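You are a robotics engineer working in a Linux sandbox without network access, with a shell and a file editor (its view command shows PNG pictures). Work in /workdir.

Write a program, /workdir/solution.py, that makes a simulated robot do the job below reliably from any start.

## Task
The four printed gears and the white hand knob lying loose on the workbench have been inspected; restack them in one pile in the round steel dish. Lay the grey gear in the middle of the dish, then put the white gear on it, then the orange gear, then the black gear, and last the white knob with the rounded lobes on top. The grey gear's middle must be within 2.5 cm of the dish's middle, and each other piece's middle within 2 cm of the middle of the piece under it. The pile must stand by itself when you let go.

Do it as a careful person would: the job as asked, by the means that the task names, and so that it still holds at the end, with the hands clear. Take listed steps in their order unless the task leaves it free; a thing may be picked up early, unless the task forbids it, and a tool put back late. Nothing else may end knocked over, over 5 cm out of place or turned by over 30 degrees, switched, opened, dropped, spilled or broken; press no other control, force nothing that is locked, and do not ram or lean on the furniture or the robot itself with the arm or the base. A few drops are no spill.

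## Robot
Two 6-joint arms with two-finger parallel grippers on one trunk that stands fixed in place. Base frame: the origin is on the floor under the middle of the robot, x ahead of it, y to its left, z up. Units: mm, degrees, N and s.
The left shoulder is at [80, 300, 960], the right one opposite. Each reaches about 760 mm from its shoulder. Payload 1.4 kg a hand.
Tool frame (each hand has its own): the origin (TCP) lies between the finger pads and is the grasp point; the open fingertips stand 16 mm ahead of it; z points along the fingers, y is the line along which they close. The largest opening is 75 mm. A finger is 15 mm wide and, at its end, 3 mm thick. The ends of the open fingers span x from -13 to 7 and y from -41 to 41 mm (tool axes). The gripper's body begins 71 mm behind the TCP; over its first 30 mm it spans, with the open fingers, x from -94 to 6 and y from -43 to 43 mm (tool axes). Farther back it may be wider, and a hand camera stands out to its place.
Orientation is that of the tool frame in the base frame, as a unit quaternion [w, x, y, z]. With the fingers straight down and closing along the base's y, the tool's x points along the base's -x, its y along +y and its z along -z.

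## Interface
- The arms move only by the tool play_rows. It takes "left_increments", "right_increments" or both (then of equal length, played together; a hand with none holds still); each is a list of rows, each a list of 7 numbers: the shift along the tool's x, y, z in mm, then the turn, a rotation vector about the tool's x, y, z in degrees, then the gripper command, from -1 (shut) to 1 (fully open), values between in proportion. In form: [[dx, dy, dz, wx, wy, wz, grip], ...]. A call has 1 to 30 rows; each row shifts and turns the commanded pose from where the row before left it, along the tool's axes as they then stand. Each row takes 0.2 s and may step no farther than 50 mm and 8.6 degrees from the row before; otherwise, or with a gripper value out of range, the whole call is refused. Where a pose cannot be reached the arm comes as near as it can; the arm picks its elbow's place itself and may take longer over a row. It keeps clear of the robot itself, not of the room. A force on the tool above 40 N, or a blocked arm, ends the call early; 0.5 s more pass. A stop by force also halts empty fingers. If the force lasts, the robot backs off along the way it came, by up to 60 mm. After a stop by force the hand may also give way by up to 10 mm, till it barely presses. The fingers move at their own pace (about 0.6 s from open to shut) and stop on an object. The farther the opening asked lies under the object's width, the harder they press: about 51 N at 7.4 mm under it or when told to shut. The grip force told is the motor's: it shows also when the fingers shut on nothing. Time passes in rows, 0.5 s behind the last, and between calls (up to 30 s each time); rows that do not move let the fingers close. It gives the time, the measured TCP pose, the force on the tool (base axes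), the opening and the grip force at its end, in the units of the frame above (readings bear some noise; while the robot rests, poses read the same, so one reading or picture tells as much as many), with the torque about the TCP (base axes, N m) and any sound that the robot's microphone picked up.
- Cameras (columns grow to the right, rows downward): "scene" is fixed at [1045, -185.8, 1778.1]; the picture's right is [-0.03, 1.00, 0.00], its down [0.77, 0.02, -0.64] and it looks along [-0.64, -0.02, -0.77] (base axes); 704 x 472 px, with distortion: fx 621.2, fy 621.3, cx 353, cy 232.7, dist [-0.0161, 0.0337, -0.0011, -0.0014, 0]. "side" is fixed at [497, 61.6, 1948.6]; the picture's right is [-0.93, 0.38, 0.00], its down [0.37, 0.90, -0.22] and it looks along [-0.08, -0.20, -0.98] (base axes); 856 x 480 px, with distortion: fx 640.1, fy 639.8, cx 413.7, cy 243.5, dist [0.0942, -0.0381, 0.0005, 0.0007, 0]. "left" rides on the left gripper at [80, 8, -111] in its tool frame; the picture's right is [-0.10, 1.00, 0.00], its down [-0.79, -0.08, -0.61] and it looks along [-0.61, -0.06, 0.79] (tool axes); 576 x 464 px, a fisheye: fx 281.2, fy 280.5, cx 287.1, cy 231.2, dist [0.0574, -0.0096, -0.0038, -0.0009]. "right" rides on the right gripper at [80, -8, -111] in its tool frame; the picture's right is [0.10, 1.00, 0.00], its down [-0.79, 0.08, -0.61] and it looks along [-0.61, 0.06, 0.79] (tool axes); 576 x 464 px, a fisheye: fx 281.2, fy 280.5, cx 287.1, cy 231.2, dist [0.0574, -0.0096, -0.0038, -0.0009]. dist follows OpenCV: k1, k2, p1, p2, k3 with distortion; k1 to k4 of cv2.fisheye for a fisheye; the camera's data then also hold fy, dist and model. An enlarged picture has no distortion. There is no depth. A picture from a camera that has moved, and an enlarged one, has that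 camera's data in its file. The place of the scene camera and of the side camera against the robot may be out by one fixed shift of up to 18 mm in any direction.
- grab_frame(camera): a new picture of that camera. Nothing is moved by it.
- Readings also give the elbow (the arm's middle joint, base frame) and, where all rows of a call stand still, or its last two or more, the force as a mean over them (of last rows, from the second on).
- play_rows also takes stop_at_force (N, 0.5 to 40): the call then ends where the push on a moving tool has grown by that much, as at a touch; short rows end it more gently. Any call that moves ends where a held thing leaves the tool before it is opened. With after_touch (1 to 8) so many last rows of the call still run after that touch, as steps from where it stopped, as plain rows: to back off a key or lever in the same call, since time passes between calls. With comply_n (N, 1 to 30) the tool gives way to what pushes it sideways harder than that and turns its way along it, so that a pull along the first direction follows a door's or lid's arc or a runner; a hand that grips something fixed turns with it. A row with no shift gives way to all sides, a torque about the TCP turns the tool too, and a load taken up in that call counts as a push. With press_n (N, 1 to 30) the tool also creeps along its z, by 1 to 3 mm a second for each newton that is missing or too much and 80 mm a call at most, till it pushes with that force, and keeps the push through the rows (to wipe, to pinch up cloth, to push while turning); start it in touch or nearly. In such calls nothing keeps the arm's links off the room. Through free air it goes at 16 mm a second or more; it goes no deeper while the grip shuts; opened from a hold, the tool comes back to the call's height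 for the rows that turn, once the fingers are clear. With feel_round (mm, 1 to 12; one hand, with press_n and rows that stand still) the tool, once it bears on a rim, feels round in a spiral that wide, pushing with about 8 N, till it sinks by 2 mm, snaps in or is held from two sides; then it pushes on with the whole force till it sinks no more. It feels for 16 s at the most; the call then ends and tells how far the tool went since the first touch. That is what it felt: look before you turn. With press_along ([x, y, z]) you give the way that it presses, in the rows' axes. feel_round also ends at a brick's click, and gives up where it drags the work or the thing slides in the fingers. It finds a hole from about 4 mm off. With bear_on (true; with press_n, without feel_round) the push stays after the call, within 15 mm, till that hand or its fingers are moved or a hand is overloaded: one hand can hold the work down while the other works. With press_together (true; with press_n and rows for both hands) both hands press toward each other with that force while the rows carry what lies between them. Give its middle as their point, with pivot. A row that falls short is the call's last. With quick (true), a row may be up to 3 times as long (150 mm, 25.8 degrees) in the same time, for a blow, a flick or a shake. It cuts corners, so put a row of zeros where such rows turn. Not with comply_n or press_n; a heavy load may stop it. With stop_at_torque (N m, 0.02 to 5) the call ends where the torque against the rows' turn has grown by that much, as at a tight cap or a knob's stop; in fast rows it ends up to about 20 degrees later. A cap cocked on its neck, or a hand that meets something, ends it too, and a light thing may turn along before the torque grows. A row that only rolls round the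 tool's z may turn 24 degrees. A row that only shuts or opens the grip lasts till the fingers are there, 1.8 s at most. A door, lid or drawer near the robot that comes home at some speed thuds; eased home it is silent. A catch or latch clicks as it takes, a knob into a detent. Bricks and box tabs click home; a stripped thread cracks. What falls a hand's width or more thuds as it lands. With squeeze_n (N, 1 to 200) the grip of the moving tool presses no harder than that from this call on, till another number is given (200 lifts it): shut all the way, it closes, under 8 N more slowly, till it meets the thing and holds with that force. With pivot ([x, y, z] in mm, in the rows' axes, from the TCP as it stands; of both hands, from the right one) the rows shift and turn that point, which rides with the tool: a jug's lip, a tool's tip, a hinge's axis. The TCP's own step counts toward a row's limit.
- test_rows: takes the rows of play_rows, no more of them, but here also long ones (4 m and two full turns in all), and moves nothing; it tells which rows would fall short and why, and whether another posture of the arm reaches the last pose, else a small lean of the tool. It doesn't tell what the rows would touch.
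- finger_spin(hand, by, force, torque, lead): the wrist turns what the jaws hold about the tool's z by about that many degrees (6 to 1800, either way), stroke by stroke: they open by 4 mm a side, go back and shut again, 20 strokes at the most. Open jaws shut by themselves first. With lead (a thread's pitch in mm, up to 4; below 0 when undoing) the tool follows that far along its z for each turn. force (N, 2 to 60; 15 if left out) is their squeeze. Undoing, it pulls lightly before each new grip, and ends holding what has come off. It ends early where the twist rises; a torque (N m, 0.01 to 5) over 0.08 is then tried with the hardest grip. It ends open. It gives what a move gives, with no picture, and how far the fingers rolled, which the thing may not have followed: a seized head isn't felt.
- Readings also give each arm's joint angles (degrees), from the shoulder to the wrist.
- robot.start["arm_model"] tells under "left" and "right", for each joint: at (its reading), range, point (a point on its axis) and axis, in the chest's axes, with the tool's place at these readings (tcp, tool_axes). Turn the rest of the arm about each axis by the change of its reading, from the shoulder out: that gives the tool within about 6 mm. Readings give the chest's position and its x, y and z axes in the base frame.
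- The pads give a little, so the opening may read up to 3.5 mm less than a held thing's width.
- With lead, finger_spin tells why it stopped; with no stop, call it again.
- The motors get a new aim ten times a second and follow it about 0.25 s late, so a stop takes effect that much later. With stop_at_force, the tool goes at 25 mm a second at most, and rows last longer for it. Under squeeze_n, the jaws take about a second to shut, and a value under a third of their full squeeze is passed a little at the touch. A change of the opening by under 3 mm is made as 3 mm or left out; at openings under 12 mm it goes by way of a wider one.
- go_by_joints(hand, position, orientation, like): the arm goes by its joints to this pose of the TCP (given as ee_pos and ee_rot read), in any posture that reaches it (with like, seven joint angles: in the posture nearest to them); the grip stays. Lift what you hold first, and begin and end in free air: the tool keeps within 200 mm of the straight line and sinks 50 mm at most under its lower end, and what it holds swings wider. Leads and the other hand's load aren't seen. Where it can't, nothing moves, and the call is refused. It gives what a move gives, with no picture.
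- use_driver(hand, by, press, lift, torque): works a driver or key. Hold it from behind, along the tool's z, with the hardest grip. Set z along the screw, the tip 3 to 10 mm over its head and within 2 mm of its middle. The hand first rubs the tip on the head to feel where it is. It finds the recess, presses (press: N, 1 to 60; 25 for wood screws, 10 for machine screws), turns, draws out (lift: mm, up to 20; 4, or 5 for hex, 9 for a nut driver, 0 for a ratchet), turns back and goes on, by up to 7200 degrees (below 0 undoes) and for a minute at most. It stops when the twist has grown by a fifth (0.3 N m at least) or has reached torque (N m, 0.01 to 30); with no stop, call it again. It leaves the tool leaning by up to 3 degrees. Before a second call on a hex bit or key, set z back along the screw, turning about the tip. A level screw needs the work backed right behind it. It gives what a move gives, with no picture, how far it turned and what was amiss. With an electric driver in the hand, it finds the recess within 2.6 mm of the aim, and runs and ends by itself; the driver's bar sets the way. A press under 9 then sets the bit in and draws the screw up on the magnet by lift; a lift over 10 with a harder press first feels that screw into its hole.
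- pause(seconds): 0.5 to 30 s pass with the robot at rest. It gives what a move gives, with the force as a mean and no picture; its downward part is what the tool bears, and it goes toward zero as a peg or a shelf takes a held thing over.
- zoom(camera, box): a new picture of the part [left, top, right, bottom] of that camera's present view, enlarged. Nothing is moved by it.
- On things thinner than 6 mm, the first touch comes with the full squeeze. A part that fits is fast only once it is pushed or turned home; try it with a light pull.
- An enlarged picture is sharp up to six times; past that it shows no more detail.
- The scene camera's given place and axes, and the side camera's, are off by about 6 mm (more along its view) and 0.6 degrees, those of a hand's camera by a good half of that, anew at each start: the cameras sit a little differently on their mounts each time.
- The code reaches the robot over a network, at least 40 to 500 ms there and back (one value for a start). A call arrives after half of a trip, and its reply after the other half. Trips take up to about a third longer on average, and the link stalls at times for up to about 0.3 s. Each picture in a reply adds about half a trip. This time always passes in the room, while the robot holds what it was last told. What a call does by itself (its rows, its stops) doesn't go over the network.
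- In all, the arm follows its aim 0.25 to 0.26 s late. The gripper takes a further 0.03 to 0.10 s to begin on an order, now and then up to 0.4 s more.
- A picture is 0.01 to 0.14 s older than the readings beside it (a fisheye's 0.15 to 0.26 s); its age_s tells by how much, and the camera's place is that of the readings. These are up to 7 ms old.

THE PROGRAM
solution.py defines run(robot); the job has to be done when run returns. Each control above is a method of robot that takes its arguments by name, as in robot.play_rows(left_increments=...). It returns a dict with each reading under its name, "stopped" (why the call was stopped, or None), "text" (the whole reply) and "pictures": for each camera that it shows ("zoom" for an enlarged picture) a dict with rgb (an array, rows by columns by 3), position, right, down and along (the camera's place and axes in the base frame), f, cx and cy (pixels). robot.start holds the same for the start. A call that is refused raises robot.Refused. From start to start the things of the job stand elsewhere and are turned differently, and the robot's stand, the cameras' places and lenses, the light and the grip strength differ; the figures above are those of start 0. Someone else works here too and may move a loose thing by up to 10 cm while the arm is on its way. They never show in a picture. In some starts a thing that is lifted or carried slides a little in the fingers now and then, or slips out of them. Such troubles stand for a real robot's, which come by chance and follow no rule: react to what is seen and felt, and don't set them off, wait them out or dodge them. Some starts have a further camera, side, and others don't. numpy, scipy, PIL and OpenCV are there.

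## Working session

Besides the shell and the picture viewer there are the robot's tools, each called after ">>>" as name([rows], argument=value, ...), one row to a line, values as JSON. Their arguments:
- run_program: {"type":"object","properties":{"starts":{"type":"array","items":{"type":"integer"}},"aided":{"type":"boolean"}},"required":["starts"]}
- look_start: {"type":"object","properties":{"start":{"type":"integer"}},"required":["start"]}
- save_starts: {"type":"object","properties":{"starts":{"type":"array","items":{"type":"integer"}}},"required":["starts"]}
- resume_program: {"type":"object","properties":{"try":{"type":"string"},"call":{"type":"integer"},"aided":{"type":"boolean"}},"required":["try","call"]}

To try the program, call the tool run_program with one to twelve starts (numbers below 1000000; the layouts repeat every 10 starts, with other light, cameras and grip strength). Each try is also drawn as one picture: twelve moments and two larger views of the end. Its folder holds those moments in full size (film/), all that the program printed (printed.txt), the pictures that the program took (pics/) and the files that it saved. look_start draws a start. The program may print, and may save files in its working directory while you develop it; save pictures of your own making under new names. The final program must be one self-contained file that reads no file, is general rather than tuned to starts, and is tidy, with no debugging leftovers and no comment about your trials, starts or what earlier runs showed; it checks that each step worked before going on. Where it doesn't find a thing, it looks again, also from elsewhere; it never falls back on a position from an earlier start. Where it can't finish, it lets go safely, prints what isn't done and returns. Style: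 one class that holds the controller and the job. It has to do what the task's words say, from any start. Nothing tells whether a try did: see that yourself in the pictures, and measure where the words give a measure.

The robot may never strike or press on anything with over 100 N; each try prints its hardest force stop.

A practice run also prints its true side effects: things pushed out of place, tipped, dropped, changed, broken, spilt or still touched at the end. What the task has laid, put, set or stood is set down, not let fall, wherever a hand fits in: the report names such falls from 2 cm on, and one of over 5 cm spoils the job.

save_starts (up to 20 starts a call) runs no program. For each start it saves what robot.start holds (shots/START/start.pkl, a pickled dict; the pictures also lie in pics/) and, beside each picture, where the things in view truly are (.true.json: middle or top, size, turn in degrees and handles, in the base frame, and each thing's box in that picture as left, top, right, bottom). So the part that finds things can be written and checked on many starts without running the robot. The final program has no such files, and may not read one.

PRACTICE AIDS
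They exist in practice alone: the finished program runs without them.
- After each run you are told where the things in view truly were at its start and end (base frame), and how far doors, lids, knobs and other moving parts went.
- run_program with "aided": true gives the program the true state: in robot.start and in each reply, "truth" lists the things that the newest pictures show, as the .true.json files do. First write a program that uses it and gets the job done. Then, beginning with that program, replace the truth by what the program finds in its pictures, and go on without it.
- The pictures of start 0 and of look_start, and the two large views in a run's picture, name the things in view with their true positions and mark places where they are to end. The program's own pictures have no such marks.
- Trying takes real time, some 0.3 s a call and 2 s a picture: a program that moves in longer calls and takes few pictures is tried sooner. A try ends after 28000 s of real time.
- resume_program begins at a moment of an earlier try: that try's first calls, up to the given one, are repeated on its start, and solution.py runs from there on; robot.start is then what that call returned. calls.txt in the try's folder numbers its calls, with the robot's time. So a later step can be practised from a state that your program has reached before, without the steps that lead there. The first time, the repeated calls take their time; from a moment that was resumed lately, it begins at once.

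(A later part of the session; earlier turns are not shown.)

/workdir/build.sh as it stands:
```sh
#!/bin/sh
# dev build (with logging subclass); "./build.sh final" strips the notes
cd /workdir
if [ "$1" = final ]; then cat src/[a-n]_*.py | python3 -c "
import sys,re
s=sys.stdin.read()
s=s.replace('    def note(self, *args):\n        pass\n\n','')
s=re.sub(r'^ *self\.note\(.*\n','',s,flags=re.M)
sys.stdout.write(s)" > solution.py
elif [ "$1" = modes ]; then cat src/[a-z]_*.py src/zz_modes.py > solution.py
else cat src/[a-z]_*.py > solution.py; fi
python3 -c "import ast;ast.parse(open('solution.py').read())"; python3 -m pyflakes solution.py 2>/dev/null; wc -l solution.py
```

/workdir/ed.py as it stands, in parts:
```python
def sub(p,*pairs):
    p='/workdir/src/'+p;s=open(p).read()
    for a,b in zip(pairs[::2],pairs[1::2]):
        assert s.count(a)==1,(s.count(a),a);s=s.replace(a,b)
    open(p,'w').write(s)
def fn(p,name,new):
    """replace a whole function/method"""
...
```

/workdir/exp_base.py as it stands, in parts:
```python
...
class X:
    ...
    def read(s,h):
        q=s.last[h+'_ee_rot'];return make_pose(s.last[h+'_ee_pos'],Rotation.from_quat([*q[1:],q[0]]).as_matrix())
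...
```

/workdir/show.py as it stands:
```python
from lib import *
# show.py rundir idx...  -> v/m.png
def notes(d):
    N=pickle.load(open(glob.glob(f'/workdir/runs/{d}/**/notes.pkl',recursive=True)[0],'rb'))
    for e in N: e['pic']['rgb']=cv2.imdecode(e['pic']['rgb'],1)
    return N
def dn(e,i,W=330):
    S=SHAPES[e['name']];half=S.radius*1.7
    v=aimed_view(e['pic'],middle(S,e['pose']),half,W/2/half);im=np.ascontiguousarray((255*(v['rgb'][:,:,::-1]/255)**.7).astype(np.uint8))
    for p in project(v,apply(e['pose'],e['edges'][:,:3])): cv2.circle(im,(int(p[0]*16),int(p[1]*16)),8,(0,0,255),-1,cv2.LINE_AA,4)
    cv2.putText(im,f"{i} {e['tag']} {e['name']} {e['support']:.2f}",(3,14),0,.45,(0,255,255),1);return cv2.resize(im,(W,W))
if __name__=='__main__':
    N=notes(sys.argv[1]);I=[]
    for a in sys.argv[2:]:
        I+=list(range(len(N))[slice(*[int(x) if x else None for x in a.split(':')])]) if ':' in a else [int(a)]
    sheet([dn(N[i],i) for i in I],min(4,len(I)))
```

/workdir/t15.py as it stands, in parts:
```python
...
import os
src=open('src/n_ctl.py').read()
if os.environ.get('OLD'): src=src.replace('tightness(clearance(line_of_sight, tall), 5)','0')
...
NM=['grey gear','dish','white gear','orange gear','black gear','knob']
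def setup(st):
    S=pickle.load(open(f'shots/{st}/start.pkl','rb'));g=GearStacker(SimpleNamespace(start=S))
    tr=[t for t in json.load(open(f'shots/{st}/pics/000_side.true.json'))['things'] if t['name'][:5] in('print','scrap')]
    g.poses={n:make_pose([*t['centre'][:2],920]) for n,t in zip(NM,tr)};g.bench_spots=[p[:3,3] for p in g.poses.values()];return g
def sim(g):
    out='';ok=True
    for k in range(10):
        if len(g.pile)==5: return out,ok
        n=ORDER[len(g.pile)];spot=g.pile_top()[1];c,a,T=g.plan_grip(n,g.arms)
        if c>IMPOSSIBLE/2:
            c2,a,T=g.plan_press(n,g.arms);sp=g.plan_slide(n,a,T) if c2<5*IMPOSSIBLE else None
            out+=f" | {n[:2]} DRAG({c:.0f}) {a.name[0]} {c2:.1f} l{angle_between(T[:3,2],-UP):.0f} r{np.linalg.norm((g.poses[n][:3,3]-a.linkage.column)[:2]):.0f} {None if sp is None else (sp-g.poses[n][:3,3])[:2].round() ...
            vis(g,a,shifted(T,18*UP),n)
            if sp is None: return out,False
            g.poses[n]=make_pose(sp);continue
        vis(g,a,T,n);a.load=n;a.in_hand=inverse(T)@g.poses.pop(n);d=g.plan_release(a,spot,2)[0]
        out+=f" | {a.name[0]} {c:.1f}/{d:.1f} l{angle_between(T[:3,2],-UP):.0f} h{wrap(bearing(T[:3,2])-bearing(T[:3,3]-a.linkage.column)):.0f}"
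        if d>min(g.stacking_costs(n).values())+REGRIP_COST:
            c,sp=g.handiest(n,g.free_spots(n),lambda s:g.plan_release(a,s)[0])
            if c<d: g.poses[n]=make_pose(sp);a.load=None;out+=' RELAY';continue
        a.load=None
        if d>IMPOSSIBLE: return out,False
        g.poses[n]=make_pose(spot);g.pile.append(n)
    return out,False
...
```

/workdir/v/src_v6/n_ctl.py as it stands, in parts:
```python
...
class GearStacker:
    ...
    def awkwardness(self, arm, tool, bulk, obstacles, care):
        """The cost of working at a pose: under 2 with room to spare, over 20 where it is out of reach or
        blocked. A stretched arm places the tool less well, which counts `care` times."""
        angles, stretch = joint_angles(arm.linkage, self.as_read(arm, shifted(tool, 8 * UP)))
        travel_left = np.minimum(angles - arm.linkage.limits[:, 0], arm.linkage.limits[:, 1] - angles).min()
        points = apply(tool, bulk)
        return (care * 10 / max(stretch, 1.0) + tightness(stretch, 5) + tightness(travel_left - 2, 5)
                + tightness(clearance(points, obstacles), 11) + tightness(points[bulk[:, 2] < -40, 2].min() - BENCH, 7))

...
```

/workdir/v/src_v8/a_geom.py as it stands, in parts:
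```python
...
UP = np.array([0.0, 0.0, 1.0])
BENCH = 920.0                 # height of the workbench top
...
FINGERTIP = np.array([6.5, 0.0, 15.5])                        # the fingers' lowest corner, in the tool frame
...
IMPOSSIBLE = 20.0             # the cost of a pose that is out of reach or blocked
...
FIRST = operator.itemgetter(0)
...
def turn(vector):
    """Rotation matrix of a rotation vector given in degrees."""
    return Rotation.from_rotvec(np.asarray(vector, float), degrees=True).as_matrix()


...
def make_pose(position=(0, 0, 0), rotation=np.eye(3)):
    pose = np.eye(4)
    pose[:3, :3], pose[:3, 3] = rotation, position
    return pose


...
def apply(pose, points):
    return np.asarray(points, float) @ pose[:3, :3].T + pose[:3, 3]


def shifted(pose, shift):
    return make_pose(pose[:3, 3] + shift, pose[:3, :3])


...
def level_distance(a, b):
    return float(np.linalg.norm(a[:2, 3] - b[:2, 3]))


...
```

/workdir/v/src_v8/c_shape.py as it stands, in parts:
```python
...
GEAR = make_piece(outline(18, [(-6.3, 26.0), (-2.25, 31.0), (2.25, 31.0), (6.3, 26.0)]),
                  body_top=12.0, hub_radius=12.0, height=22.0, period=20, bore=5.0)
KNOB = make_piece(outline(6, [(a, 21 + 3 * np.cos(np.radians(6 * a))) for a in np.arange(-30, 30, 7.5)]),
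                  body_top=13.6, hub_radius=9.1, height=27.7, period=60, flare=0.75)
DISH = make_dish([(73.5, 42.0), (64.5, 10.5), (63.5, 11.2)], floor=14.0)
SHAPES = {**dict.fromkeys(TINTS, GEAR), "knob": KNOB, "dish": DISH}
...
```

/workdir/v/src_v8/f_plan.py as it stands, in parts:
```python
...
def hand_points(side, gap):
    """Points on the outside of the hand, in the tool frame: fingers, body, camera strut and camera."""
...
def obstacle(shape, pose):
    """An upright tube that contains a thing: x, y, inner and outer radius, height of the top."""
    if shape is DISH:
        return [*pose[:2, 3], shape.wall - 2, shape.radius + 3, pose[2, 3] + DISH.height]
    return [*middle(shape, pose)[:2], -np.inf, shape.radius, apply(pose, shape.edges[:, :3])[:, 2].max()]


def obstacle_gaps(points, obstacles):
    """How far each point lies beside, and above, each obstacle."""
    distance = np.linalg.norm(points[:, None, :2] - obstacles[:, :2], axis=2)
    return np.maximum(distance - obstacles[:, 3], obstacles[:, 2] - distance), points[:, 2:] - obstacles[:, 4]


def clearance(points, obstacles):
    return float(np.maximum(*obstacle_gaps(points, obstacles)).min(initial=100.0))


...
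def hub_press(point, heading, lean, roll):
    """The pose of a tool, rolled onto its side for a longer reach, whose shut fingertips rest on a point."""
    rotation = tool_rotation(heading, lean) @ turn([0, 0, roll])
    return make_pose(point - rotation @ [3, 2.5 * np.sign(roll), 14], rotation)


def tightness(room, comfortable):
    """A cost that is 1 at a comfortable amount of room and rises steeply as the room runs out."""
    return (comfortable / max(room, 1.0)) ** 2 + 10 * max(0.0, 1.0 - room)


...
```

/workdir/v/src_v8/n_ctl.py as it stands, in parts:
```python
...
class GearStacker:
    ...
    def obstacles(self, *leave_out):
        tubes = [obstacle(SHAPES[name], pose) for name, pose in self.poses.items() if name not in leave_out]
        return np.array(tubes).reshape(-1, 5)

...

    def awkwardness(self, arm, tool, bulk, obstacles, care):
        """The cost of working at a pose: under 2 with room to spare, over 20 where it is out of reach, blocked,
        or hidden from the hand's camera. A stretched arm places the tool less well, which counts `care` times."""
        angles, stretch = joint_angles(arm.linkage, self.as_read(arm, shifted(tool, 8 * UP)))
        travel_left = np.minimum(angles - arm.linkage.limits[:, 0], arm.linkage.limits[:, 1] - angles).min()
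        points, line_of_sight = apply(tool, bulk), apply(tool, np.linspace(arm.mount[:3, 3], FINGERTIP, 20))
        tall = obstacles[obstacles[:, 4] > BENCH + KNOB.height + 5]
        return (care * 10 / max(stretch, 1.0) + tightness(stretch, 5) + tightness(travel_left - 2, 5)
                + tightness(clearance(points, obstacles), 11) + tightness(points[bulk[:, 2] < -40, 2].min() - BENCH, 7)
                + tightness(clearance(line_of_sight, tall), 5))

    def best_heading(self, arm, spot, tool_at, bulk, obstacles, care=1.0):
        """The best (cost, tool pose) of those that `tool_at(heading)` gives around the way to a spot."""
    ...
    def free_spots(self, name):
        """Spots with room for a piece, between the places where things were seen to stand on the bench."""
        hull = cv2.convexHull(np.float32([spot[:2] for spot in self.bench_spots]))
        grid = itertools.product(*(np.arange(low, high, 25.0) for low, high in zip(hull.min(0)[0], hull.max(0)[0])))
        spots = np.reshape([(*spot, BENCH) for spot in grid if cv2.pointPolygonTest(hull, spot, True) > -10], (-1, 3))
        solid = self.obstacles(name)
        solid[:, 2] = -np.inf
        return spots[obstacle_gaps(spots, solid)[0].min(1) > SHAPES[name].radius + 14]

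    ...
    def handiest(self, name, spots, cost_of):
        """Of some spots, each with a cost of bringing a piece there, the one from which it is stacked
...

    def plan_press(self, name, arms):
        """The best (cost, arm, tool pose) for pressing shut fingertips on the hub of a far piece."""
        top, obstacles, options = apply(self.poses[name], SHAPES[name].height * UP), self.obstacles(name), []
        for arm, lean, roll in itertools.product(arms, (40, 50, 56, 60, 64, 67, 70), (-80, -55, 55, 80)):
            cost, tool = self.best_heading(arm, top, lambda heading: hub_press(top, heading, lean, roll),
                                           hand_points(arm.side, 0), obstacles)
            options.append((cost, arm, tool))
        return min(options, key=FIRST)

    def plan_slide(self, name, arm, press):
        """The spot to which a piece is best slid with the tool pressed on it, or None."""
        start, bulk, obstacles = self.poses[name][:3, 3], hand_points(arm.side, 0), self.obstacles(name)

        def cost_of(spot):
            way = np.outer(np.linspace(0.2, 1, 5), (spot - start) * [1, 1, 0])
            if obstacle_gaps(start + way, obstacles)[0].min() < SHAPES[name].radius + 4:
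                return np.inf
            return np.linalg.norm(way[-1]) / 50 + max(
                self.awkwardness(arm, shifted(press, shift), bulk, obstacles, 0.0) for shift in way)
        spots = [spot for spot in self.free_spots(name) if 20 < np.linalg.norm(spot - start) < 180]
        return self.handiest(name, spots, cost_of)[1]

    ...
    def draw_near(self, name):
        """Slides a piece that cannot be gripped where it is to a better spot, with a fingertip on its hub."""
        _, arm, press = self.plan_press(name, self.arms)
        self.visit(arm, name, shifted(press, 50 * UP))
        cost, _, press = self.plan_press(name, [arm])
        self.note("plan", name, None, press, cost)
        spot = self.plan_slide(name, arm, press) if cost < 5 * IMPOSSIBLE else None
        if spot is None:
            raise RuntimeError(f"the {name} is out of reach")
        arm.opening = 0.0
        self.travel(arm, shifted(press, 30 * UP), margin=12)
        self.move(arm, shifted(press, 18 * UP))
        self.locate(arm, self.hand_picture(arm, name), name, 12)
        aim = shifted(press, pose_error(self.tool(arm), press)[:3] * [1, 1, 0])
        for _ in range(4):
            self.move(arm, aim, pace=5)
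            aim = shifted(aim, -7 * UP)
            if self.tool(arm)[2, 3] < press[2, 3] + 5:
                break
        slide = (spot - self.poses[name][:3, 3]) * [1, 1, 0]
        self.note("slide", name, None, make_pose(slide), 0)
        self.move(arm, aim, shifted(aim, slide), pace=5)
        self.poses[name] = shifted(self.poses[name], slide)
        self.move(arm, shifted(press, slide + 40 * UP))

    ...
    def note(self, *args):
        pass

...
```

>>> run_program(starts=[60,61,62,63,64,66,67,68], aided=true)

```text
start 60: the program ran to its end; ended at 450 s after 281 calls; force stops 1, the hardest at 40 N; side effects: none; picture: runs/024_start60/film.png
truly, at the start (base frame, mm): printed gear middle [505.0, -297.0, 931.0], turned -49.0 degrees; scrap dish middle [419.0, -115.0, 941.0], turned 35.0 degrees; printed gear middle [565.0, -186.0, 931.0], turned -4.0 degrees; printed gear middle [501.0, 27.0, 931.0], turned -47.0 degrees; printed gear middle [669.0, -433.0, 931.0], turned 29.0 degrees; printed knob middle [593.0, -1.0, 934.0], turned -57.0 degrees; top bench drawer middle [631.0, -260.0, 743.0], slid to 0.0 (shut 0.0, open 380.0); middle bench drawer middle [631.0, -260.0, 603.0], slid to 0.0 (shut 0.0, open 380.0)
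truly, at the end (base frame, mm): printed gear middle [418.0, -115.0, 945.0], turned -22.0 degrees; scrap dish middle [419.0, -115.0, 941.0], turned 35.0 degrees; printed gear middle [418.0, -115.0, 967.0], turned -1.0 degrees; printed gear middle [417.0, -115.0, 989.0], turned -50.0 degrees; printed gear middle [419.0, -114.0, 1011.0], turned 69.0 degrees; printed knob middle [419.0, -114.0, 1036.0], turned -119.0 degrees
truly, parts that move: top bench drawer slides from 0 (shut) to 380 (open) mm: 0 at the start, 0 to 0 on the way, 0 at the end; middle bench drawer slides from 0 (shut) to 380 (open) mm: 0 at the start, 0 to 0 on the way, 0 at the end; cleaner pump slides from 0 (shut) to 13 (open) mm: -0 at the start, -0 to -0 on the way, -0 at the end; desk lamp switch slides from 0 (shut) to 2 (open) mm: -0 at the start, -0 to -0 on the way, -0 at the end
Setback: the left arm stopped: stopped in row 10 (left hand): the force on the tool passed its limit at 40 N (the readings are from after the stop); the commanded pose is now the measured one.
Setback: 'knob'.
Setback: 'knob'.
arranged False
Done: the pile stands in the dish.
pile 5 calls 205

start 61: the program ran to its end; ended at 423 s after 253 calls; force stops 0; side effects: none; picture: runs/024_start61/film.png
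truly, at the start (base frame, mm): printed gear middle [544.0, -22.0, 931.0], turned -89.0 degrees; scrap dish middle [411.0, 88.0, 941.0], turned -40.0 degrees; printed gear middle [600.0, 47.0, 931.0], turned 125.0 degrees; printed gear middle [565.0, 203.0, 931.0], turned -109.0 degrees; printed gear middle [709.0, -140.0, 931.0], turned -161.0 degrees; printed knob middle [680.0, 228.0, 934.0], turned 175.0 degrees; cross screwdriver middle [675.0, 67.0, 719.0], turned -47.0 degrees; top bench drawer middle [666.0, -13.0, 743.0], slid to 0.0 (shut 0.0, open 380.0)
truly, at the end (base frame, mm): printed gear middle [459.0, 121.0, 945.0], turned -68.0 degrees; scrap dish middle [461.0, 121.0, 941.0], turned -44.0 degrees; printed gear middle [459.0, 122.0, 967.0], turned 127.0 degrees; printed gear middle [459.0, 121.0, 989.0], turned -87.0 degrees; printed gear middle [458.0, 122.0, 1011.0], turned -128.0 degrees; printed knob middle [458.0, 121.0, 1036.0], turned 170.0 degrees
truly, parts that move: top bench drawer slides from 0 (shut) to 380 (open) mm: 0 at the start, 0 to 0 on the way, 0 at the end; middle bench drawer slides from 0 (shut) to 380 (open) mm: 0 at the start, 0 to 0 on the way, 0 at the end; cleaner pump slides from 0 (shut) to 13 (open) mm: -0 at the start, -0 to -0 on the way, -0 at the end
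Setback: the dish seems to have been moved.
arranged True
Done: the pile stands in the dish.
pile 5 calls 213

start 62: the program ran to its end; ended at 667 s after 269 calls; force stops 0; side effects: scrap dish was pushed out of place; picture: runs/024_start62/film.png
truly, at the start (base frame, mm): printed gear middle [475.0, -361.0, 931.0], turned -71.0 degrees; scrap dish middle [391.0, -234.0, 941.0], turned -123.0 degrees; printed gear middle [585.0, -205.0, 931.0], turned 94.0 degrees; printed gear middle [453.0, -21.0, 931.0], turned 11.0 degrees; printed gear middle [651.0, -403.0, 931.0], turned -33.0 degrees; printed knob middle [553.0, -79.0, 934.0], turned -6.0 degrees; top bench drawer middle [595.0, -296.0, 743.0], slid to 0.0 (shut 0.0, open 380.0); middle bench drawer middle [595.0, -296.0, 603.0], slid to 0.0 (shut 0.0, open 380.0)
truly, at the end (base frame, mm): printed gear middle [449.0, -220.0, 945.0], turned -61.0 degrees; scrap dish middle [451.0, -220.0, 941.0], turned -116.0 degrees; printed gear middle [523.0, -152.0, 931.0], turned 93.0 degrees; printed gear middle [453.0, -21.0, 931.0], turned 11.0 degrees; printed gear middle [651.0, -403.0, 931.0], turned -33.0 degrees; printed knob middle [553.0, -79.0, 934.0], turned -6.0 degrees; pliers middle [494.0, -286.0, 712.0], turned -40.0 degrees
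truly, parts that move: top bench drawer slides from 0 (shut) to 380 (open) mm: 0 at the start, 0 to 0 on the way, 0 at the end; middle bench drawer slides from 0 (shut) to 380 (open) mm: 0 at the start, 0 to 0 on the way, 0 at the end; cleaner pump slides from 0 (shut) to 13 (open) mm: -0 at the start, -0 to -0 on the way, -0 at the end
arranged True
Setback: the white gear is out of reach.
Setback: the white gear is out of reach.
Setback: the white gear is out of reach.
Setback: the white gear is out of reach.
Setback: the white gear is out of reach.
Setback: the white gear is out of reach.
Setback: the white gear is out of reach.
Setback: the white gear is out of reach.
Setback: the white gear is out of reach.
Setback: the white gear is out of reach.
Not done: still to be stacked: white gear, orange gear, black gear, knob.
pile 1 calls 244

start 63: the program ran to its end; ended at 802 s after 457 calls; force stops 0; side effects: none; picture: runs/024_start63/film.png
truly, at the start (base frame, mm): printed gear middle [544.0, 165.0, 931.0], turned 146.0 degrees; scrap dish middle [479.0, 312.0, 941.0], turned 57.0 degrees; printed gear middle [697.0, 304.0, 931.0], turned 139.0 degrees; printed gear middle [559.0, 523.0, 931.0], turned 38.0 degrees; printed gear middle [672.0, 63.0, 931.0], turned -78.0 degrees; printed knob middle [617.0, 406.0, 934.0], turned 140.0 degrees
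truly, at the end (base frame, mm): printed gear middle [478.0, 312.0, 945.0], turned 161.0 degrees; scrap dish middle [479.0, 312.0, 941.0], turned 57.0 degrees; printed gear middle [480.0, 311.0, 967.0], turned 115.0 degrees; printed gear middle [481.0, 310.0, 989.0], turned 17.0 degrees; printed gear middle [481.0, 312.0, 1011.0], turned -56.0 degrees; printed knob middle [480.0, 311.0, 1036.0], turned 156.0 degrees
truly, parts that move: top bench drawer slides from 0 (shut) to 380 (open) mm: 0 at the start, 0 to 0 on the way, 0 at the end; cleaner pump slides from 0 (shut) to 13 (open) mm: -0 at the start, -0 to -0 on the way, -0 at the end; middle bench drawer slides from 0 (shut) to 380 (open) mm: 0 at the start, 0 to 0 on the way, 0 at the end
arranged True
Setback: the grey gear is not where it was.
Setback: the grey gear is not where it was.
Setback: the grey gear is not where it was.
Setback: the grey gear is not where it was.
Setback: the grey gear is not where it was.
Done: the pile stands in the dish.
pile 5 calls 408

start 64: the program ran to its end; ended at 375 s after 227 calls; force stops 0; side effects: scrap dish was pushed out of place; picture: runs/024_start64/film.png
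truly, at the start (base frame, mm): printed gear middle [487.0, -319.0, 931.0], turned 99.0 degrees; scrap dish middle [389.0, -151.0, 941.0], turned 124.0 degrees; printed gear middle [605.0, -278.0, 931.0], turned 102.0 degrees; printed gear middle [530.0, -21.0, 931.0], turned -62.0 degrees; printed gear middle [631.0, -419.0, 931.0], turned -46.0 degrees; printed knob middle [609.0, -91.0, 934.0], turned -31.0 degrees; top bench drawer middle [595.0, -296.0, 743.0], slid to 0.0 (shut 0.0, open 380.0); middle bench drawer middle [595.0, -296.0, 603.0], slid to 0.0 (shut 0.0, open 380.0)
truly, at the end (base frame, mm): printed gear middle [458.0, -150.0, 945.0], turned 122.0 degrees; scrap dish middle [460.0, -150.0, 941.0], turned 130.0 degrees; printed gear middle [458.0, -150.0, 967.0], turned 119.0 degrees; printed gear middle [459.0, -150.0, 989.0], turned -48.0 degrees; printed gear middle [458.0, -149.0, 1011.0], turned -14.0 degrees; printed knob middle [460.0, -149.0, 1036.0], turned -79.0 degrees; pliers middle [494.0, -286.0, 712.0], turned -40.0 degrees
truly, parts that move: top bench drawer slides from 0 (shut) to 380 (open) mm: 0 at the start, 0 to 0 on the way, 0 at the end; middle bench drawer slides from 0 (shut) to 380 (open) mm: 0 at the start, 0 to 0 on the way, 0 at the end; cleaner pump slides from 0 (shut) to 13 (open) mm: -0 at the start, -0 to -0 on the way, -0 at the end
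arranged True
Done: the pile stands in the dish.
pile 5 calls 202

start 66: the program ran to its end; ended at 337 s after 230 calls; force stops 0; side effects: none; picture: runs/024_start66/film.png
truly, at the start (base frame, mm): printed gear middle [481.0, -325.0, 931.0], turned -135.0 degrees; scrap dish middle [375.0, -208.0, 941.0], turned -137.0 degrees; printed gear middle [547.0, -275.0, 931.0], turned -23.0 degrees; printed gear middle [491.0, -78.0, 931.0], turned -6.0 degrees; printed gear middle [634.0, -455.0, 931.0], turned 93.0 degrees; printed knob middle [594.0, -49.0, 934.0], turned -132.0 degrees; top bench drawer middle [595.0, -296.0, 743.0], slid to 0.0 (shut 0.0, open 380.0); middle bench drawer middle [595.0, -296.0, 603.0], slid to 0.0 (shut 0.0, open 380.0)
truly, at the end (base frame, mm): printed gear middle [424.0, -217.0, 945.0], turned -154.0 degrees; scrap dish middle [423.0, -215.0, 941.0], turned -137.0 degrees; printed gear middle [425.0, -217.0, 967.0], turned -14.0 degrees; printed gear middle [426.0, -218.0, 989.0], turned -20.0 degrees; printed gear middle [427.0, -219.0, 1011.0], turned 120.0 degrees; printed knob middle [427.0, -219.0, 1036.0], turned -137.0 degrees; pliers middle [494.0, -286.0, 712.0], turned -40.0 degrees; top bench drawer middle [595.0, -296.0, 743.0], slid to 0.0 (shut 0.0, open 380.0)
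truly, parts that move: top bench drawer slides from 0 (shut) to 380 (open) mm: 0 at the start, 0 to 0 on the way, 0 at the end; middle bench drawer slides from 0 (shut) to 380 (open) mm: 0 at the start, 0 to 0 on the way, 0 at the end; cleaner pump slides from 0 (shut) to 13 (open) mm: -0 at the start, -0 to -0 on the way, -0 at the end
arranged True
Done: the pile stands in the dish.
pile 5 calls 205

start 67: the program ran to its end; ended at 349 s after 226 calls; force stops 0; side effects: none; picture: runs/024_start67/film.png
truly, at the start (base frame, mm): printed gear middle [554.0, -305.0, 931.0], turned -153.0 degrees; scrap dish middle [443.0, -159.0, 941.0], turned -54.0 degrees; printed gear middle [609.0, -244.0, 931.0], turned -46.0 degrees; printed gear middle [527.0, -36.0, 931.0], turned 112.0 degrees; printed gear middle [704.0, -374.0, 931.0], turned 157.0 degrees; printed knob middle [651.0, -28.0, 934.0], turned 47.0 degrees; top bench drawer middle [666.0, -296.0, 743.0], slid to 0.0 (shut 0.0, open 380.0)
truly, at the end (base frame, mm): printed gear middle [479.0, -175.0, 945.0], turned -147.0 degrees; scrap dish middle [478.0, -175.0, 941.0], turned -62.0 degrees; printed gear middle [479.0, -176.0, 967.0], turned -46.0 degrees; printed gear middle [479.0, -176.0, 989.0], turned 111.0 degrees; printed gear middle [479.0, -176.0, 1011.0], turned -178.0 degrees; printed knob middle [479.0, -176.0, 1036.0], turned 64.0 degrees
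truly, parts that move: top bench drawer slides from 0 (shut) to 380 (open) mm: 0 at the start, 0 to 0 on the way, 0 at the end; middle bench drawer slides from 0 (shut) to 380 (open) mm: 0 at the start, 0 to 0 on the way, 0 at the end; cleaner pump slides from 0 (shut) to 13 (open) mm: -0 at the start, -0 to -0 on the way, -0 at the end; desk lamp switch slides from 0 (shut) to 2 (open) mm: -0 at the start, -0 to -0 on the way, -0 at the end
arranged True
Done: the pile stands in the dish.
pile 5 calls 201

start 68: the program ran to its end; ended at 413 s after 274 calls; force stops 0; side effects: none; picture: runs/024_start68/film.png
truly, at the start (base frame, mm): printed gear middle [553.0, -346.0, 931.0], turned 123.0 degrees; scrap dish middle [461.0, -165.0, 941.0], turned -56.0 degrees; printed gear middle [665.0, -231.0, 931.0], turned 93.0 degrees; printed gear middle [542.0, 2.0, 931.0], turned 49.0 degrees; printed gear middle [645.0, -383.0, 931.0], turned 76.0 degrees; printed knob middle [634.0, -6.0, 934.0], turned 129.0 degrees; pliers middle [565.0, -286.0, 712.0], turned -40.0 degrees; top bench drawer middle [666.0, -296.0, 743.0], slid to 0.0 (shut 0.0, open 380.0)
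truly, at the end (base frame, mm): printed gear middle [462.0, -167.0, 945.0], turned 149.0 degrees; scrap dish middle [461.0, -165.0, 941.0], turned -56.0 degrees; printed gear middle [463.0, -166.0, 967.0], turned 92.0 degrees; printed gear middle [465.0, -167.0, 989.0], turned 47.0 degrees; printed gear middle [465.0, -166.0, 1011.0], turned 102.0 degrees; printed knob middle [464.0, -166.0, 1036.0], turned 134.0 degrees; pliers middle [565.0, -286.0, 712.0], turned -40.0 degrees
truly, parts that move: top bench drawer slides from 0 (shut) to 380 (open) mm: 0 at the start, 0 to 0 on the way, 0 at the end; cleaner pump slides from 0 (shut) to 13 (open) mm: -0 at the start, -0 to -0 on the way, -0 at the end; desk lamp switch slides from 0 (shut) to 2 (open) mm: -0 at the start, -0 to -0 on the way, -0 at the end; middle bench drawer slides from 0 (shut) to 380 (open) mm: 0 at the start, 0 to 0 on the way, 0 at the end
Setback: the knob seems to have been moved.
arranged True
Done: the pile stands in the dish.
pile 5 calls 206
```

```bash
cd /workdir; grep "plan wh\|locate wh\|SETBACK" runs/024_start62/log.txt | head -7 | cut -c1-120; echo; grep "TRUTH" runs/024_start63/log.txt | cut -c1-110 | head -12 | awk 'NR%2==1'; grep -v "nudge\|  move\|bench\|tint\|TRUTH\|fingers" runs/024_start63/log.txt | cut -c1-120 | sed 's/  */ /g' | head -30
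```

```text
50 115 plan white gear [ 515.2 -139.9  948.7] 73.96 lean 16 head 44 
53 121 locate white gear [ 519.5 -135.9  920.1] 0.57 d [1.1 1.  0.1] tilt [-0.3 -0.6] #18
53 121 plan white gear [ 515.2 -139.9  948.7] 73.11 lean 16 head 44 
58 141 locate white gear [ 514.6 -142.   918.4] 0.6 d [-3.8 -5.2 -1.6] tilt [-0.2 -0.1] #19
58 141 plan white gear [ 514.9 -124.9  949.6] 0.91 lean 56 head -56 
58 141 SETBACK RuntimeError: the white gear is out of reach
70 156 plan white gear [ 515.2 -139.9  948.7] 73.11 lean 16 head 44 

6 104 TRUTH [(544, 165, 931, 0), (479, 312, 941, 0), (727, 357, 931, 0), (559, 523, 931, 0), (672, 63, 931, 0)
149 336 TRUTH [(476, 312, 945, 0), (479, 312, 941, 0), (480, 312, 969, 6), (559, 523, 931, 0), (672, 63, 931, 
199 425 TRUTH [(476, 312, 945, 0), (479, 312, 941, 0), (477, 312, 968, 3), (559, 523, 931, 0), (672, 63, 931, 
12 104 plan grey gear [561.8 175.5 948.5] 0.41 lean 34 head -2 
15 124 locate grey gear [547.8 165.5 923.3] 0.69 d [-19. -9.8 3.3] tilt [ 1.9 -2. ] #6
15 124 plan grey gear [562.6 176.4 948.7] 0.4 lean 28 head -14 
19 133 locate grey gear [567.8 174.2 920.3] 0.69 d [ 1. -1.1 0.3] tilt [ 0. -0.] #7
28 144 locate grey gear [567.2 176.6 919.9] 0.64 d [ 0.5 1.2 -0.1] tilt [ 0. -0.] #8
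28 144 grip grey gear [ 9.9 1.6 27.3] 0.85 
32 150 load grey gear [563.6 175.1 927.2] 0.68 inhand [ 2.2 0.1 12.2] tilt [0.1 0.6] gap 22.3 #9
32 150 direct grey gear [0. 0. 0.] 0.56 
35 157 locate dish [499.2 325.5 920.8] 0.48 d [-3.6 9.1 0.8] tilt [ 0.5 -0.1] #10
35 157 load grey gear [505.2 307.2 973. ] 0.67 inhand [ 2.4 0. 12.5] tilt [-0.5 1. ] gap 22.3 #11
39 163 locate dish [502.7 316.8 919.7] 0.51 d [-0.1 0.4 -0.3] tilt [-0.4 0.4] #12
39 163 load grey gear [500.6 315.4 950. ] 0.71 inhand [ 2.4 0.1 12.4] tilt [0.2 0.4] gap 22.3 #13
45 171 locate dish [502.3 316.3 919.6] 0.51 d [-0.4 -0.1 -0.4] tilt [-0.1 0.1] #14
45 171 load grey gear [502.2 316.6 933.7] 0.68 inhand [ 2.3 0.1 12.4] tilt [ 0.3 -0.4] gap 22.3 #15
45 171 down grey gear [-0.6 0.2 -0.3] 0.47 
50 179 locate grey gear [502.1 316.6 932.7] 0.71 d [-0.1 0.1 -1.3] tilt [0.2 0. ] #16
50 179 under dish [505. 316.5 921.4] 0.54 d [2.2 0.2 1.4] tilt [ 0.2 -0.1] #17
50 179 plan white gear [734.2 360.4 946.5] 2.38 lean 53 head -7 
53 187 locate white gear [753.6 362.8 924.4] 0.74 d [12.2 3.2 4.4] tilt [ 1. -0.3] #18
53 187 plan white gear [734. 360.5 946.2] 2.9 lean 55 head -7 
57 195 locate white gear [741.4 360. 921.5] 0.7 d [-0. 0.5 1.5] tilt [ 0.1 -0.2] #19
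64 204 locate white gear [741.1 359.9 919.6] 0.64 d [-0.3 0.3 -0.4] tilt [ 0.2 -0.1] #20
64 204 grip white gear [17.2 -0.3 20.6] 0.9 
68 210 load white gear [739.9 359.5 930.9] 0.66 inhand [ 3.4 0.1 10.7] tilt [-0.2 0.1] gap 22.6 #21
68 210 direct white gear [0. 0. 0.] 0.58 
71 220 locate grey gear [489.4 311.8 931.8] 0.74 d [-10.6 -4.6 -2.2] tilt [-0.6 0.2] #22
71 220 load white gear [510.7 320.9 990.2] 0.66 inhand [ 3.4 0.1 10.8] tilt [0.5 0.2] gap 22.6 #23
75 227 locate grey gear [500. 316. 933.8] 0.67 d [ 0.1 -0.4 -0.2] tilt [-0.1 -0. ] #24
75 227 load white gear [496.7 317.3 972.9] 0.64 inhand [ 3.6 0.1 11.2] tilt [0.3 1.7] gap 22.6 #25
81 235 locate grey gear [495.8 317.3 935. ] 0.62 d [-4.2 0.9 1. ] tilt [-0.7 0.1] #26
```

```bash
cd /workdir; grep -v "nudge\|  move\|bench\|tint\|TRUTH\|fingers\|load" runs/024_start63/log.txt | awk '$1>=81 && $1<=150' | cut -c1-120 | sed 's/  */ /g' | head -22; python3 show.py 024_start63 24 26 $(grep -B1 SETBACK runs/024_start63/log.txt | grep -o '#[0-9]*' | tr -d '#' | head -2)
```

```text
81 235 locate grey gear [495.8 317.3 935. ] 0.62 d [-4.2 0.9 1. ] tilt [-0.7 0.1] #26
81 235 down white gear [ 4.9 -1.2 -0.5] 2.39 
90 247 locate grey gear [504.8 317.5 933. ] 0.5 d [ 4.9 1.1 -1. ] tilt [ 0.2 -0.5] #28
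90 247 down white gear [-4.2 -0.9 0.7] 0.66 
95 255 locate grey gear [499.3 316.4 934. ] 0.68 d [-0.7 -0. -0. ] tilt [0.5 0.3] #30
102 264 locate grey gear [500. 316.4 934. ] 0.0 d [0. 0. 0.] tilt [ 0. -0.] #32
102 264 SETBACK RuntimeError: the grey gear is not where it was
108 275 pile grey gear [500. 316.4 934. ] 0.0 d [0. 0. 0.] tilt [ 0. -0.] #34
108 275 aside grey gear [500. 316.4 934. ] 0.0 
110 275 pile grey gear [500.3 316.7 931.1] 0.72 d [ 0.3 0.3 -2.9] tilt [-0.2 -0.1] #36
110 275 aside grey gear [500.3 316.7 931.1] 0.54 
110 275 direct white gear [0. 0. 0.] 0.58 
113 284 locate grey gear [499.7 314.7 933.9] 0.68 d [-0.3 -1.7 -0.1] tilt [0.1 0.1] #37
117 291 locate grey gear [500.2 316.4 933.9] 0.67 d [ 0.2 0. -0.1] tilt [-0.1 0.1] #39
125 303 locate grey gear [495.4 315.2 938.5] 0.29 d [-4.5 -1.2 4.5] tilt [-0. 0.6] #41
125 303 down white gear [ 6.8 1.2 -3.4] 3.65 
134 315 locate grey gear [500.6 318.1 930.8] 0.57 d [ 0.7 1.7 -3.2] tilt [-0.1 -0.2] #43
134 315 down white gear [ 0.3 -1.7 3.2] 0.49 
139 323 locate grey gear [504.1 317.5 932.8] 0.66 d [ 4.1 1.1 -1.2] tilt [ 0.1 -0.4] #45
148 336 locate grey gear [500. 316.4 934. ] 0.0 d [0. 0. 0.] tilt [-0. -0.] #47
148 336 SETBACK RuntimeError: the grey gear is not where it was
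```

View /workdir/v/m.png

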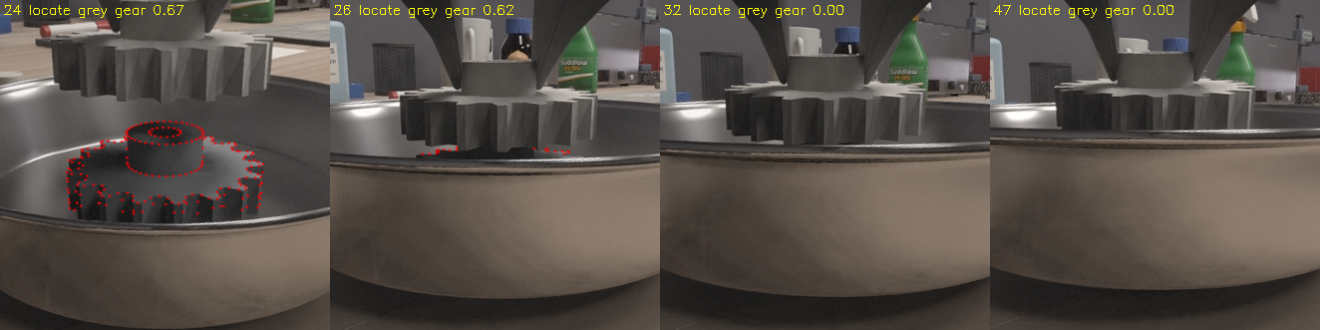

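```bash
cd /workdir; cat > t17.py <<'E'
from t15 import *
if len(sys.argv)<2:
    g=setup(2);g.poses['dish']=make_pose([451,-220,920]);g.poses['white gear']=make_pose([523,-152,920]);g.bench_spots=[p[:3,3] for p in g.poses.values()];print(sim(g))
    g=setup(3);g.poses['white gear']=make_pose([727,357,920]);print(sim(g))
else:
    rng=np.random.default_rng(int(sys.argv[1]));bad=nd=0;VV=[];N=int(sys.argv[2])
    for i in range(N):
        g=setup(i%10)
        while 1:
            n=NM[rng.integers(6)];P=shifted(g.poses[n],turn([0,0,rng.uniform(-180,180)])@[rng.uniform(50,100),0,0])
            gap=min(level_distance(P,p)-SHAPES[n].radius-SHAPES[m].radius+7*('dish' in(n,m)) for m,p in g.poses.items() if m!=n)
            if 0<gap<15: break
        g.poses[n]=P;g.bench_spots.append(P[:3,3]);o,ok=sim(g);bad+=not ok;nd+='DRAG' in o;VV.append(getattr(g,'vis',1))
        if not ok: print(i%10,n,P[:2,3].round(),round(gap),o[-70:])
    print('bad',bad,'drag',nd,'of',N,np.sort(VV)[:8].round(2).tolist())
E
export OMP_NUM_THREADS=1; python3 t17.py
python3 - <<'E'
from ed import *
sub('n_ctl.py','''        points, line_of_sight = apply(tool, bulk), apply(tool, np.linspace(arm.mount[:3, 3], FINGERTIP, 20))
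        tall = obstacles[obstacles[:, 4] > BENCH + KNOB.height + 5]
''','''        points = apply(tool, bulk)
''','tightness(clearance(line_of_sight, tall), 5)','tightness(self.sight_clearance(arm, tool), 5)',
'''    def awkwardness(''','''    def sight_clearance(self, arm, tool):
        """By how much a hand's camera sees past the dish's rim: to the fingertips, or to the pile under them."""
        watched = apply(tool, FINGERTIP)
        if self.pile and level_distance(tool, self.poses[self.pile[-1]]) < 30:
            watched = apply(self.poses[self.pile[-1]], GEAR.body_top / 2 * UP)
        line = np.linspace((tool @ arm.mount)[:3, 3], watched, 30)
        return clearance(line, np.array([obstacle(DISH, self.poses["dish"])]))

    def awkwardness(''',
'''hand_points(arm.side, 0), self.obstacles(name)

''','''hand_points(arm.side, 0), self.obstacles(name)
        least_gaps = np.minimum(obstacle_gaps(start[None], obstacles)[0], SHAPES[name].radius + 4)

''','''if obstacle_gaps(start + way, obstacles)[0].min() < SHAPES[name].radius + 4:''','''if (obstacle_gaps(start + way, obstacles)[0] < least_gaps).any():''')
E
./build.sh; python3 t17.py; (python3 t17.py 1 70 > v/o1.txt)& python3 t17.py 2 70 > v/o2.txt; wait; cat v/o1.txt v/o2.txt | cut -c1-150
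```

```text
(' | r 0.3/0.5 l22 h12 | wh DRAG(93) l 0.9 l56 r647 None', False)
(' | l 0.4/0.6 l28 h0 | l 2.3/0.6 l55 h0 | l 0.2/0.3 l39 h0 | l 0.8/0.2 l53 h0 | l 0.6/0.2 l43 h-24', True)
1444 solution.py
(' | r 0.3/0.5 l22 h12 | wh DRAG(94) l 0.9 l56 r647 None', False)
(' | l 0.4/0.6 l28 h0 | l 2.3/65.6 l55 h0 RELAY | l 0.4/0.5 l34 h12 | l 0.2/0.3 l39 h0 | l 0.8/0.2 l53 h0 | l 0.6/0.2 l43 h-24', True)
0 dish [424. -33.] 0 r 0.2/0.6 l28 h0 | r 0.2/0.5 l34 h0 | or DRAG(115) l 0.8 l56 r519 None
3 dish [532. 361.] 6 .3/0.4 l39 h-12 | l 0.8/0.2 l53 h0 | kn DRAG(186) l 45.9 l67 r567 None
   white gear [697. 304.] by knob [654. 339.] 0.74 eye [584. 394. 943.] lean 55 
bad 2 drag 12 of 70 [0.26, 0.62, 0.68, 0.69, 0.72, 0.74, 0.75, 0.86]
   knob [617. 406.] by dish [523. 379.] 0.82 eye [ 483.  405. 1027.] lean 40 roll
   knob [617. 406.] by orange gear [523. 379.] 0.46 eye [ 483.  405. 1027.] lean 40 roll
   knob [617. 406.] by black gear [523. 379.] 0.72 eye [ 483.  405. 1027.] lean 40 roll
3 dish [523. 379.] 7 .5/0.4 l39 h-24 | l 0.8/0.2 l53 h0 | kn DRAG(179) l 92.9 l40 r567 None
4 dish [434. -65.] 8  r 0.2/0.6 l28 h0 | r 0.3/0.5 l34 h0 | or DRAG(13) l 0.7 l56 r569 None
5 dish [ 455. -237.] 6  | r 0.4/0.5 l22 h12 | wh DRAG(93) l 5.8 l70 r714 None
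0 dish [425. -34.] 0 r 0.2/0.6 l28 h0 | r 0.2/0.5 l34 h0 | or DRAG(115) l 0.8 l56 r519 None
4 dish [437. -67.] 7  r 0.2/0.6 l28 h0 | r 0.3/0.5 l34 h0 | or DRAG(21) l 0.8 l56 r569 None
6 dish [ 377. -305.] 8  | gr DRAG(20) r 2.5 l50 r422 None
bad 6 drag 16 of 70 [0.04, 0.62, 0.7, 0.74, 0.8, 0.93, 0.95, 0.97]
```

```bash
cd /workdir; python3 - <<'E'
from ed import *
fn('n_ctl.py','plan_press','''
    def press_options(self, name, arms):
        """The ways (cost, arm, tool pose) to press shut fingertips on the hub of a piece, best first."""
        top, obstacles, options = apply(self.poses[name], SHAPES[name].height * UP), self.obstacles(name), []
        for arm, lean, roll in itertools.product(arms, (28, 40, 50, 56, 60, 64, 67, 70), (-80, -55, 55, 80)):
            cost, tool = self.best_heading(arm, top, lambda heading: hub_press(top, heading, lean, roll),
                                           hand_points(arm.side, 0), obstacles)
            options.append((cost, arm, tool))
        return sorted(options, key=FIRST)
''')
fn('n_ctl.py','plan_slide','''
    def plan_slide(self, name, arms):
        """The arm and tool pose that press on a piece, and the spot to which they best slide it, or None."""
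        start, obstacles, presses = self.poses[name][:3, 3], self.obstacles(name), self.press_options(name, arms)[:12]
        least_gaps = np.minimum(obstacle_gaps(start[None], obstacles)[0] - 1, SHAPES[name].radius + 4)

        def best_press(spot):
            way = np.outer(np.linspace(0.2, 1, 5), (spot - start) * [1, 1, 0])
            if (obstacle_gaps(start + way, obstacles)[0] < least_gaps).any():
                return np.inf, None, None
            options = []
            for cost, arm, press in presses:
                bulk = hand_points(arm.side, 0)
                worst = max(self.awkwardness(arm, shifted(press, shift), bulk, obstacles, 0.0) for shift in way)
                options.append((cost / 5 + worst + np.linalg.norm(way[-1]) / 50, arm, press))
            return min(options, key=FIRST)
        spots = [spot for spot in self.free_spots(name) if 20 < np.linalg.norm(spot - start) < 180]
        goal = self.handiest(name, spots, lambda spot: best_press(spot)[0])[1]
        return *(presses[0] if goal is None else best_press(goal))[1:], goal
''')
sub('n_ctl.py','''        _, arm, press = self.plan_press(name, self.arms)
''','''        arm, press, _ = self.plan_slide(name, self.arms)
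''','''        cost, _, press = self.plan_press(name, [arm])
        self.note("plan", name, None, press, cost)
        spot = self.plan_slide(name, arm, press) if cost < 5 * IMPOSSIBLE else None
''','''        _, press, spot = self.plan_slide(name, [arm])
        self.note("plan", name, None, press, self.awkwardness(arm, press, hand_points(arm.side, 0), self.obstacles(name), 1))
''')
s=open('t15.py').read()
s=s.replace("c2,a,T=g.plan_press(n,g.arms);sp=g.plan_slide(n,a,T) if c2<5*IMPOSSIBLE else None","a,T,sp=g.plan_slide(n,g.arms);c2=g.awkwardness(a,T,hand_points(a.side,0),g.obstacles(n),1)")
open('t15.py','w').write(s)
E
export OMP_NUM_THREADS=1; ./build.sh; time python3 t17.py; (python3 t17.py 1 70 > v/o1.txt)& python3 t17.py 2 70 > v/o2.txt; wait; cat v/o1.txt v/o2.txt | grep -v "by " | cut -c1-150
```

```text
1448 solution.py
(' | r 0.3/0.5 l22 h12 | wh DRAG(94) r 1.3 l56 r486 [53. -1.] | r 1.2/0.4 l28 h0 | r 0.2/0.3 l34 h0 | r 0.3/0.2 l47 h0 | r 0.4/0.2 l39 h-24', True)
(' | l 0.4/0.6 l28 h0 | l 2.3/65.6 l55 h0 RELAY | l 0.4/0.5 l34 h12 | l 0.2/0.3 l39 h0 | l 0.8/0.2 l53 h0 | l 0.6/0.2 l43 h-24', True)
0 dish [424. -33.] 0 r 0.2/0.6 l28 h0 | r 0.2/0.5 l34 h0 | or DRAG(115) l 0.7 l56 r519 None
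3 dish [532. 361.] 6 .3/0.4 l39 h-12 | l 0.8/0.2 l53 h0 | kn DRAG(186) l 31.7 l28 r567 None
bad 2 drag 12 of 70 [0.26, 0.62, 0.68, 0.69, 0.72, 0.74, 0.75, 0.86]
3 dish [523. 379.] 7 .5/0.4 l39 h-24 | l 0.8/0.2 l53 h0 | kn DRAG(179) l 10.7 l28 r567 None
4 dish [434. -65.] 8  r 0.2/0.6 l28 h0 | r 0.3/0.5 l34 h0 | or DRAG(13) l 0.5 l56 r569 None
0 dish [425. -34.] 0 r 0.2/0.6 l28 h0 | r 0.2/0.5 l34 h0 | or DRAG(115) l 0.7 l56 r519 None
4 dish [437. -67.] 7  r 0.2/0.6 l28 h0 | r 0.3/0.5 l34 h0 | or DRAG(21) l 0.5 l56 r569 None
bad 4 drag 16 of 70 [0.62, 0.7, 0.72, 0.74, 0.8, 0.95, 0.97, 0.97]
real	0m7.709s
user	0m6.767s
sys	0m0.223s
```

```bash
cd /workdir; python3 - <<'E'
from ed import *
sub('n_ctl.py','''        """Spots with room for a piece, between the places where things were seen to stand on the bench."""
        hull = cv2.convexHull(np.float32([spot[:2] for spot in self.bench_spots]))
''','''        """Spots with room for a piece, between or just beyond the places where things were seen on the bench."""
        hull = cv2.convexHull(np.float32([spot[:2] + [beyond, 0] for spot in self.bench_spots for beyond in (0, 50)]))
''','np.arange(low, high, 25.0)','np.arange(low, high, 18.0)','> SHAPES[name].radius + 14]','> SHAPES[name].radius + 12]')
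E
export OMP_NUM_THREADS=1; ./build.sh; time python3 t17.py; (python3 t17.py 1 70 > v/o1.txt)& python3 t17.py 2 70 > v/o2.txt; wait; cat v/o1.txt v/o2.txt | grep -v "by " | cut -c1-150
```

```text
1448 solution.py
(' | r 0.3/0.5 l22 h12 | wh DRAG(94) l 1.1 l50 r647 [-36.  55.] | r 0.9/0.4 l28 h-36 | r 0.2/0.3 l34 h0 | r 0.3/0.2 l47 h0 | r 0.4/0.2 l39 h-24', True)
(' | l 0.4/0.6 l28 h0 | l 2.3/65.6 l55 h0 RELAY | l 0.3/0.5 l34 h0 | l 0.2/0.3 l39 h0 | l 0.8/0.2 l53 h0 | l 0.6/0.2 l43 h-24', True)
0 dish [424. -33.] 0 r 0.2/0.6 l28 h0 | r 0.2/0.5 l34 h0 | or DRAG(115) l 0.7 l56 r519 None
bad 1 drag 12 of 70 [0.26, 0.62, 0.68, 0.69, 0.72, 0.74, 0.75, 0.86]
3 dish [523. 379.] 7 .5/0.4 l39 h-24 | l 0.8/0.2 l53 h0 | kn DRAG(179) l 10.7 l28 r567 None
0 dish [425. -34.] 0 r 0.2/0.6 l28 h0 | r 0.2/0.5 l34 h0 | or DRAG(115) l 0.7 l56 r519 None
bad 2 drag 16 of 70 [0.62, 0.7, 0.72, 0.74, 0.8, 0.95, 0.97, 0.97]
real	0m8.162s
user	0m7.793s
sys	0m0.185s
```

```bash
cd /workdir; cp -r src v/src_v9; sed -i "s/^HARD=.*/HARD={0:('dish',69,-34),1:('dish',103,-18),2:('dish',109,16),3:('white gear',30,57),5:('dish',109,-34),6:('dish',88,-26)}/" src/zz_hard.py; ./build.sh; cat src/zz_hard.py >> solution.py; python3 -c "import solution"
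```

```text
1448 solution.py
```

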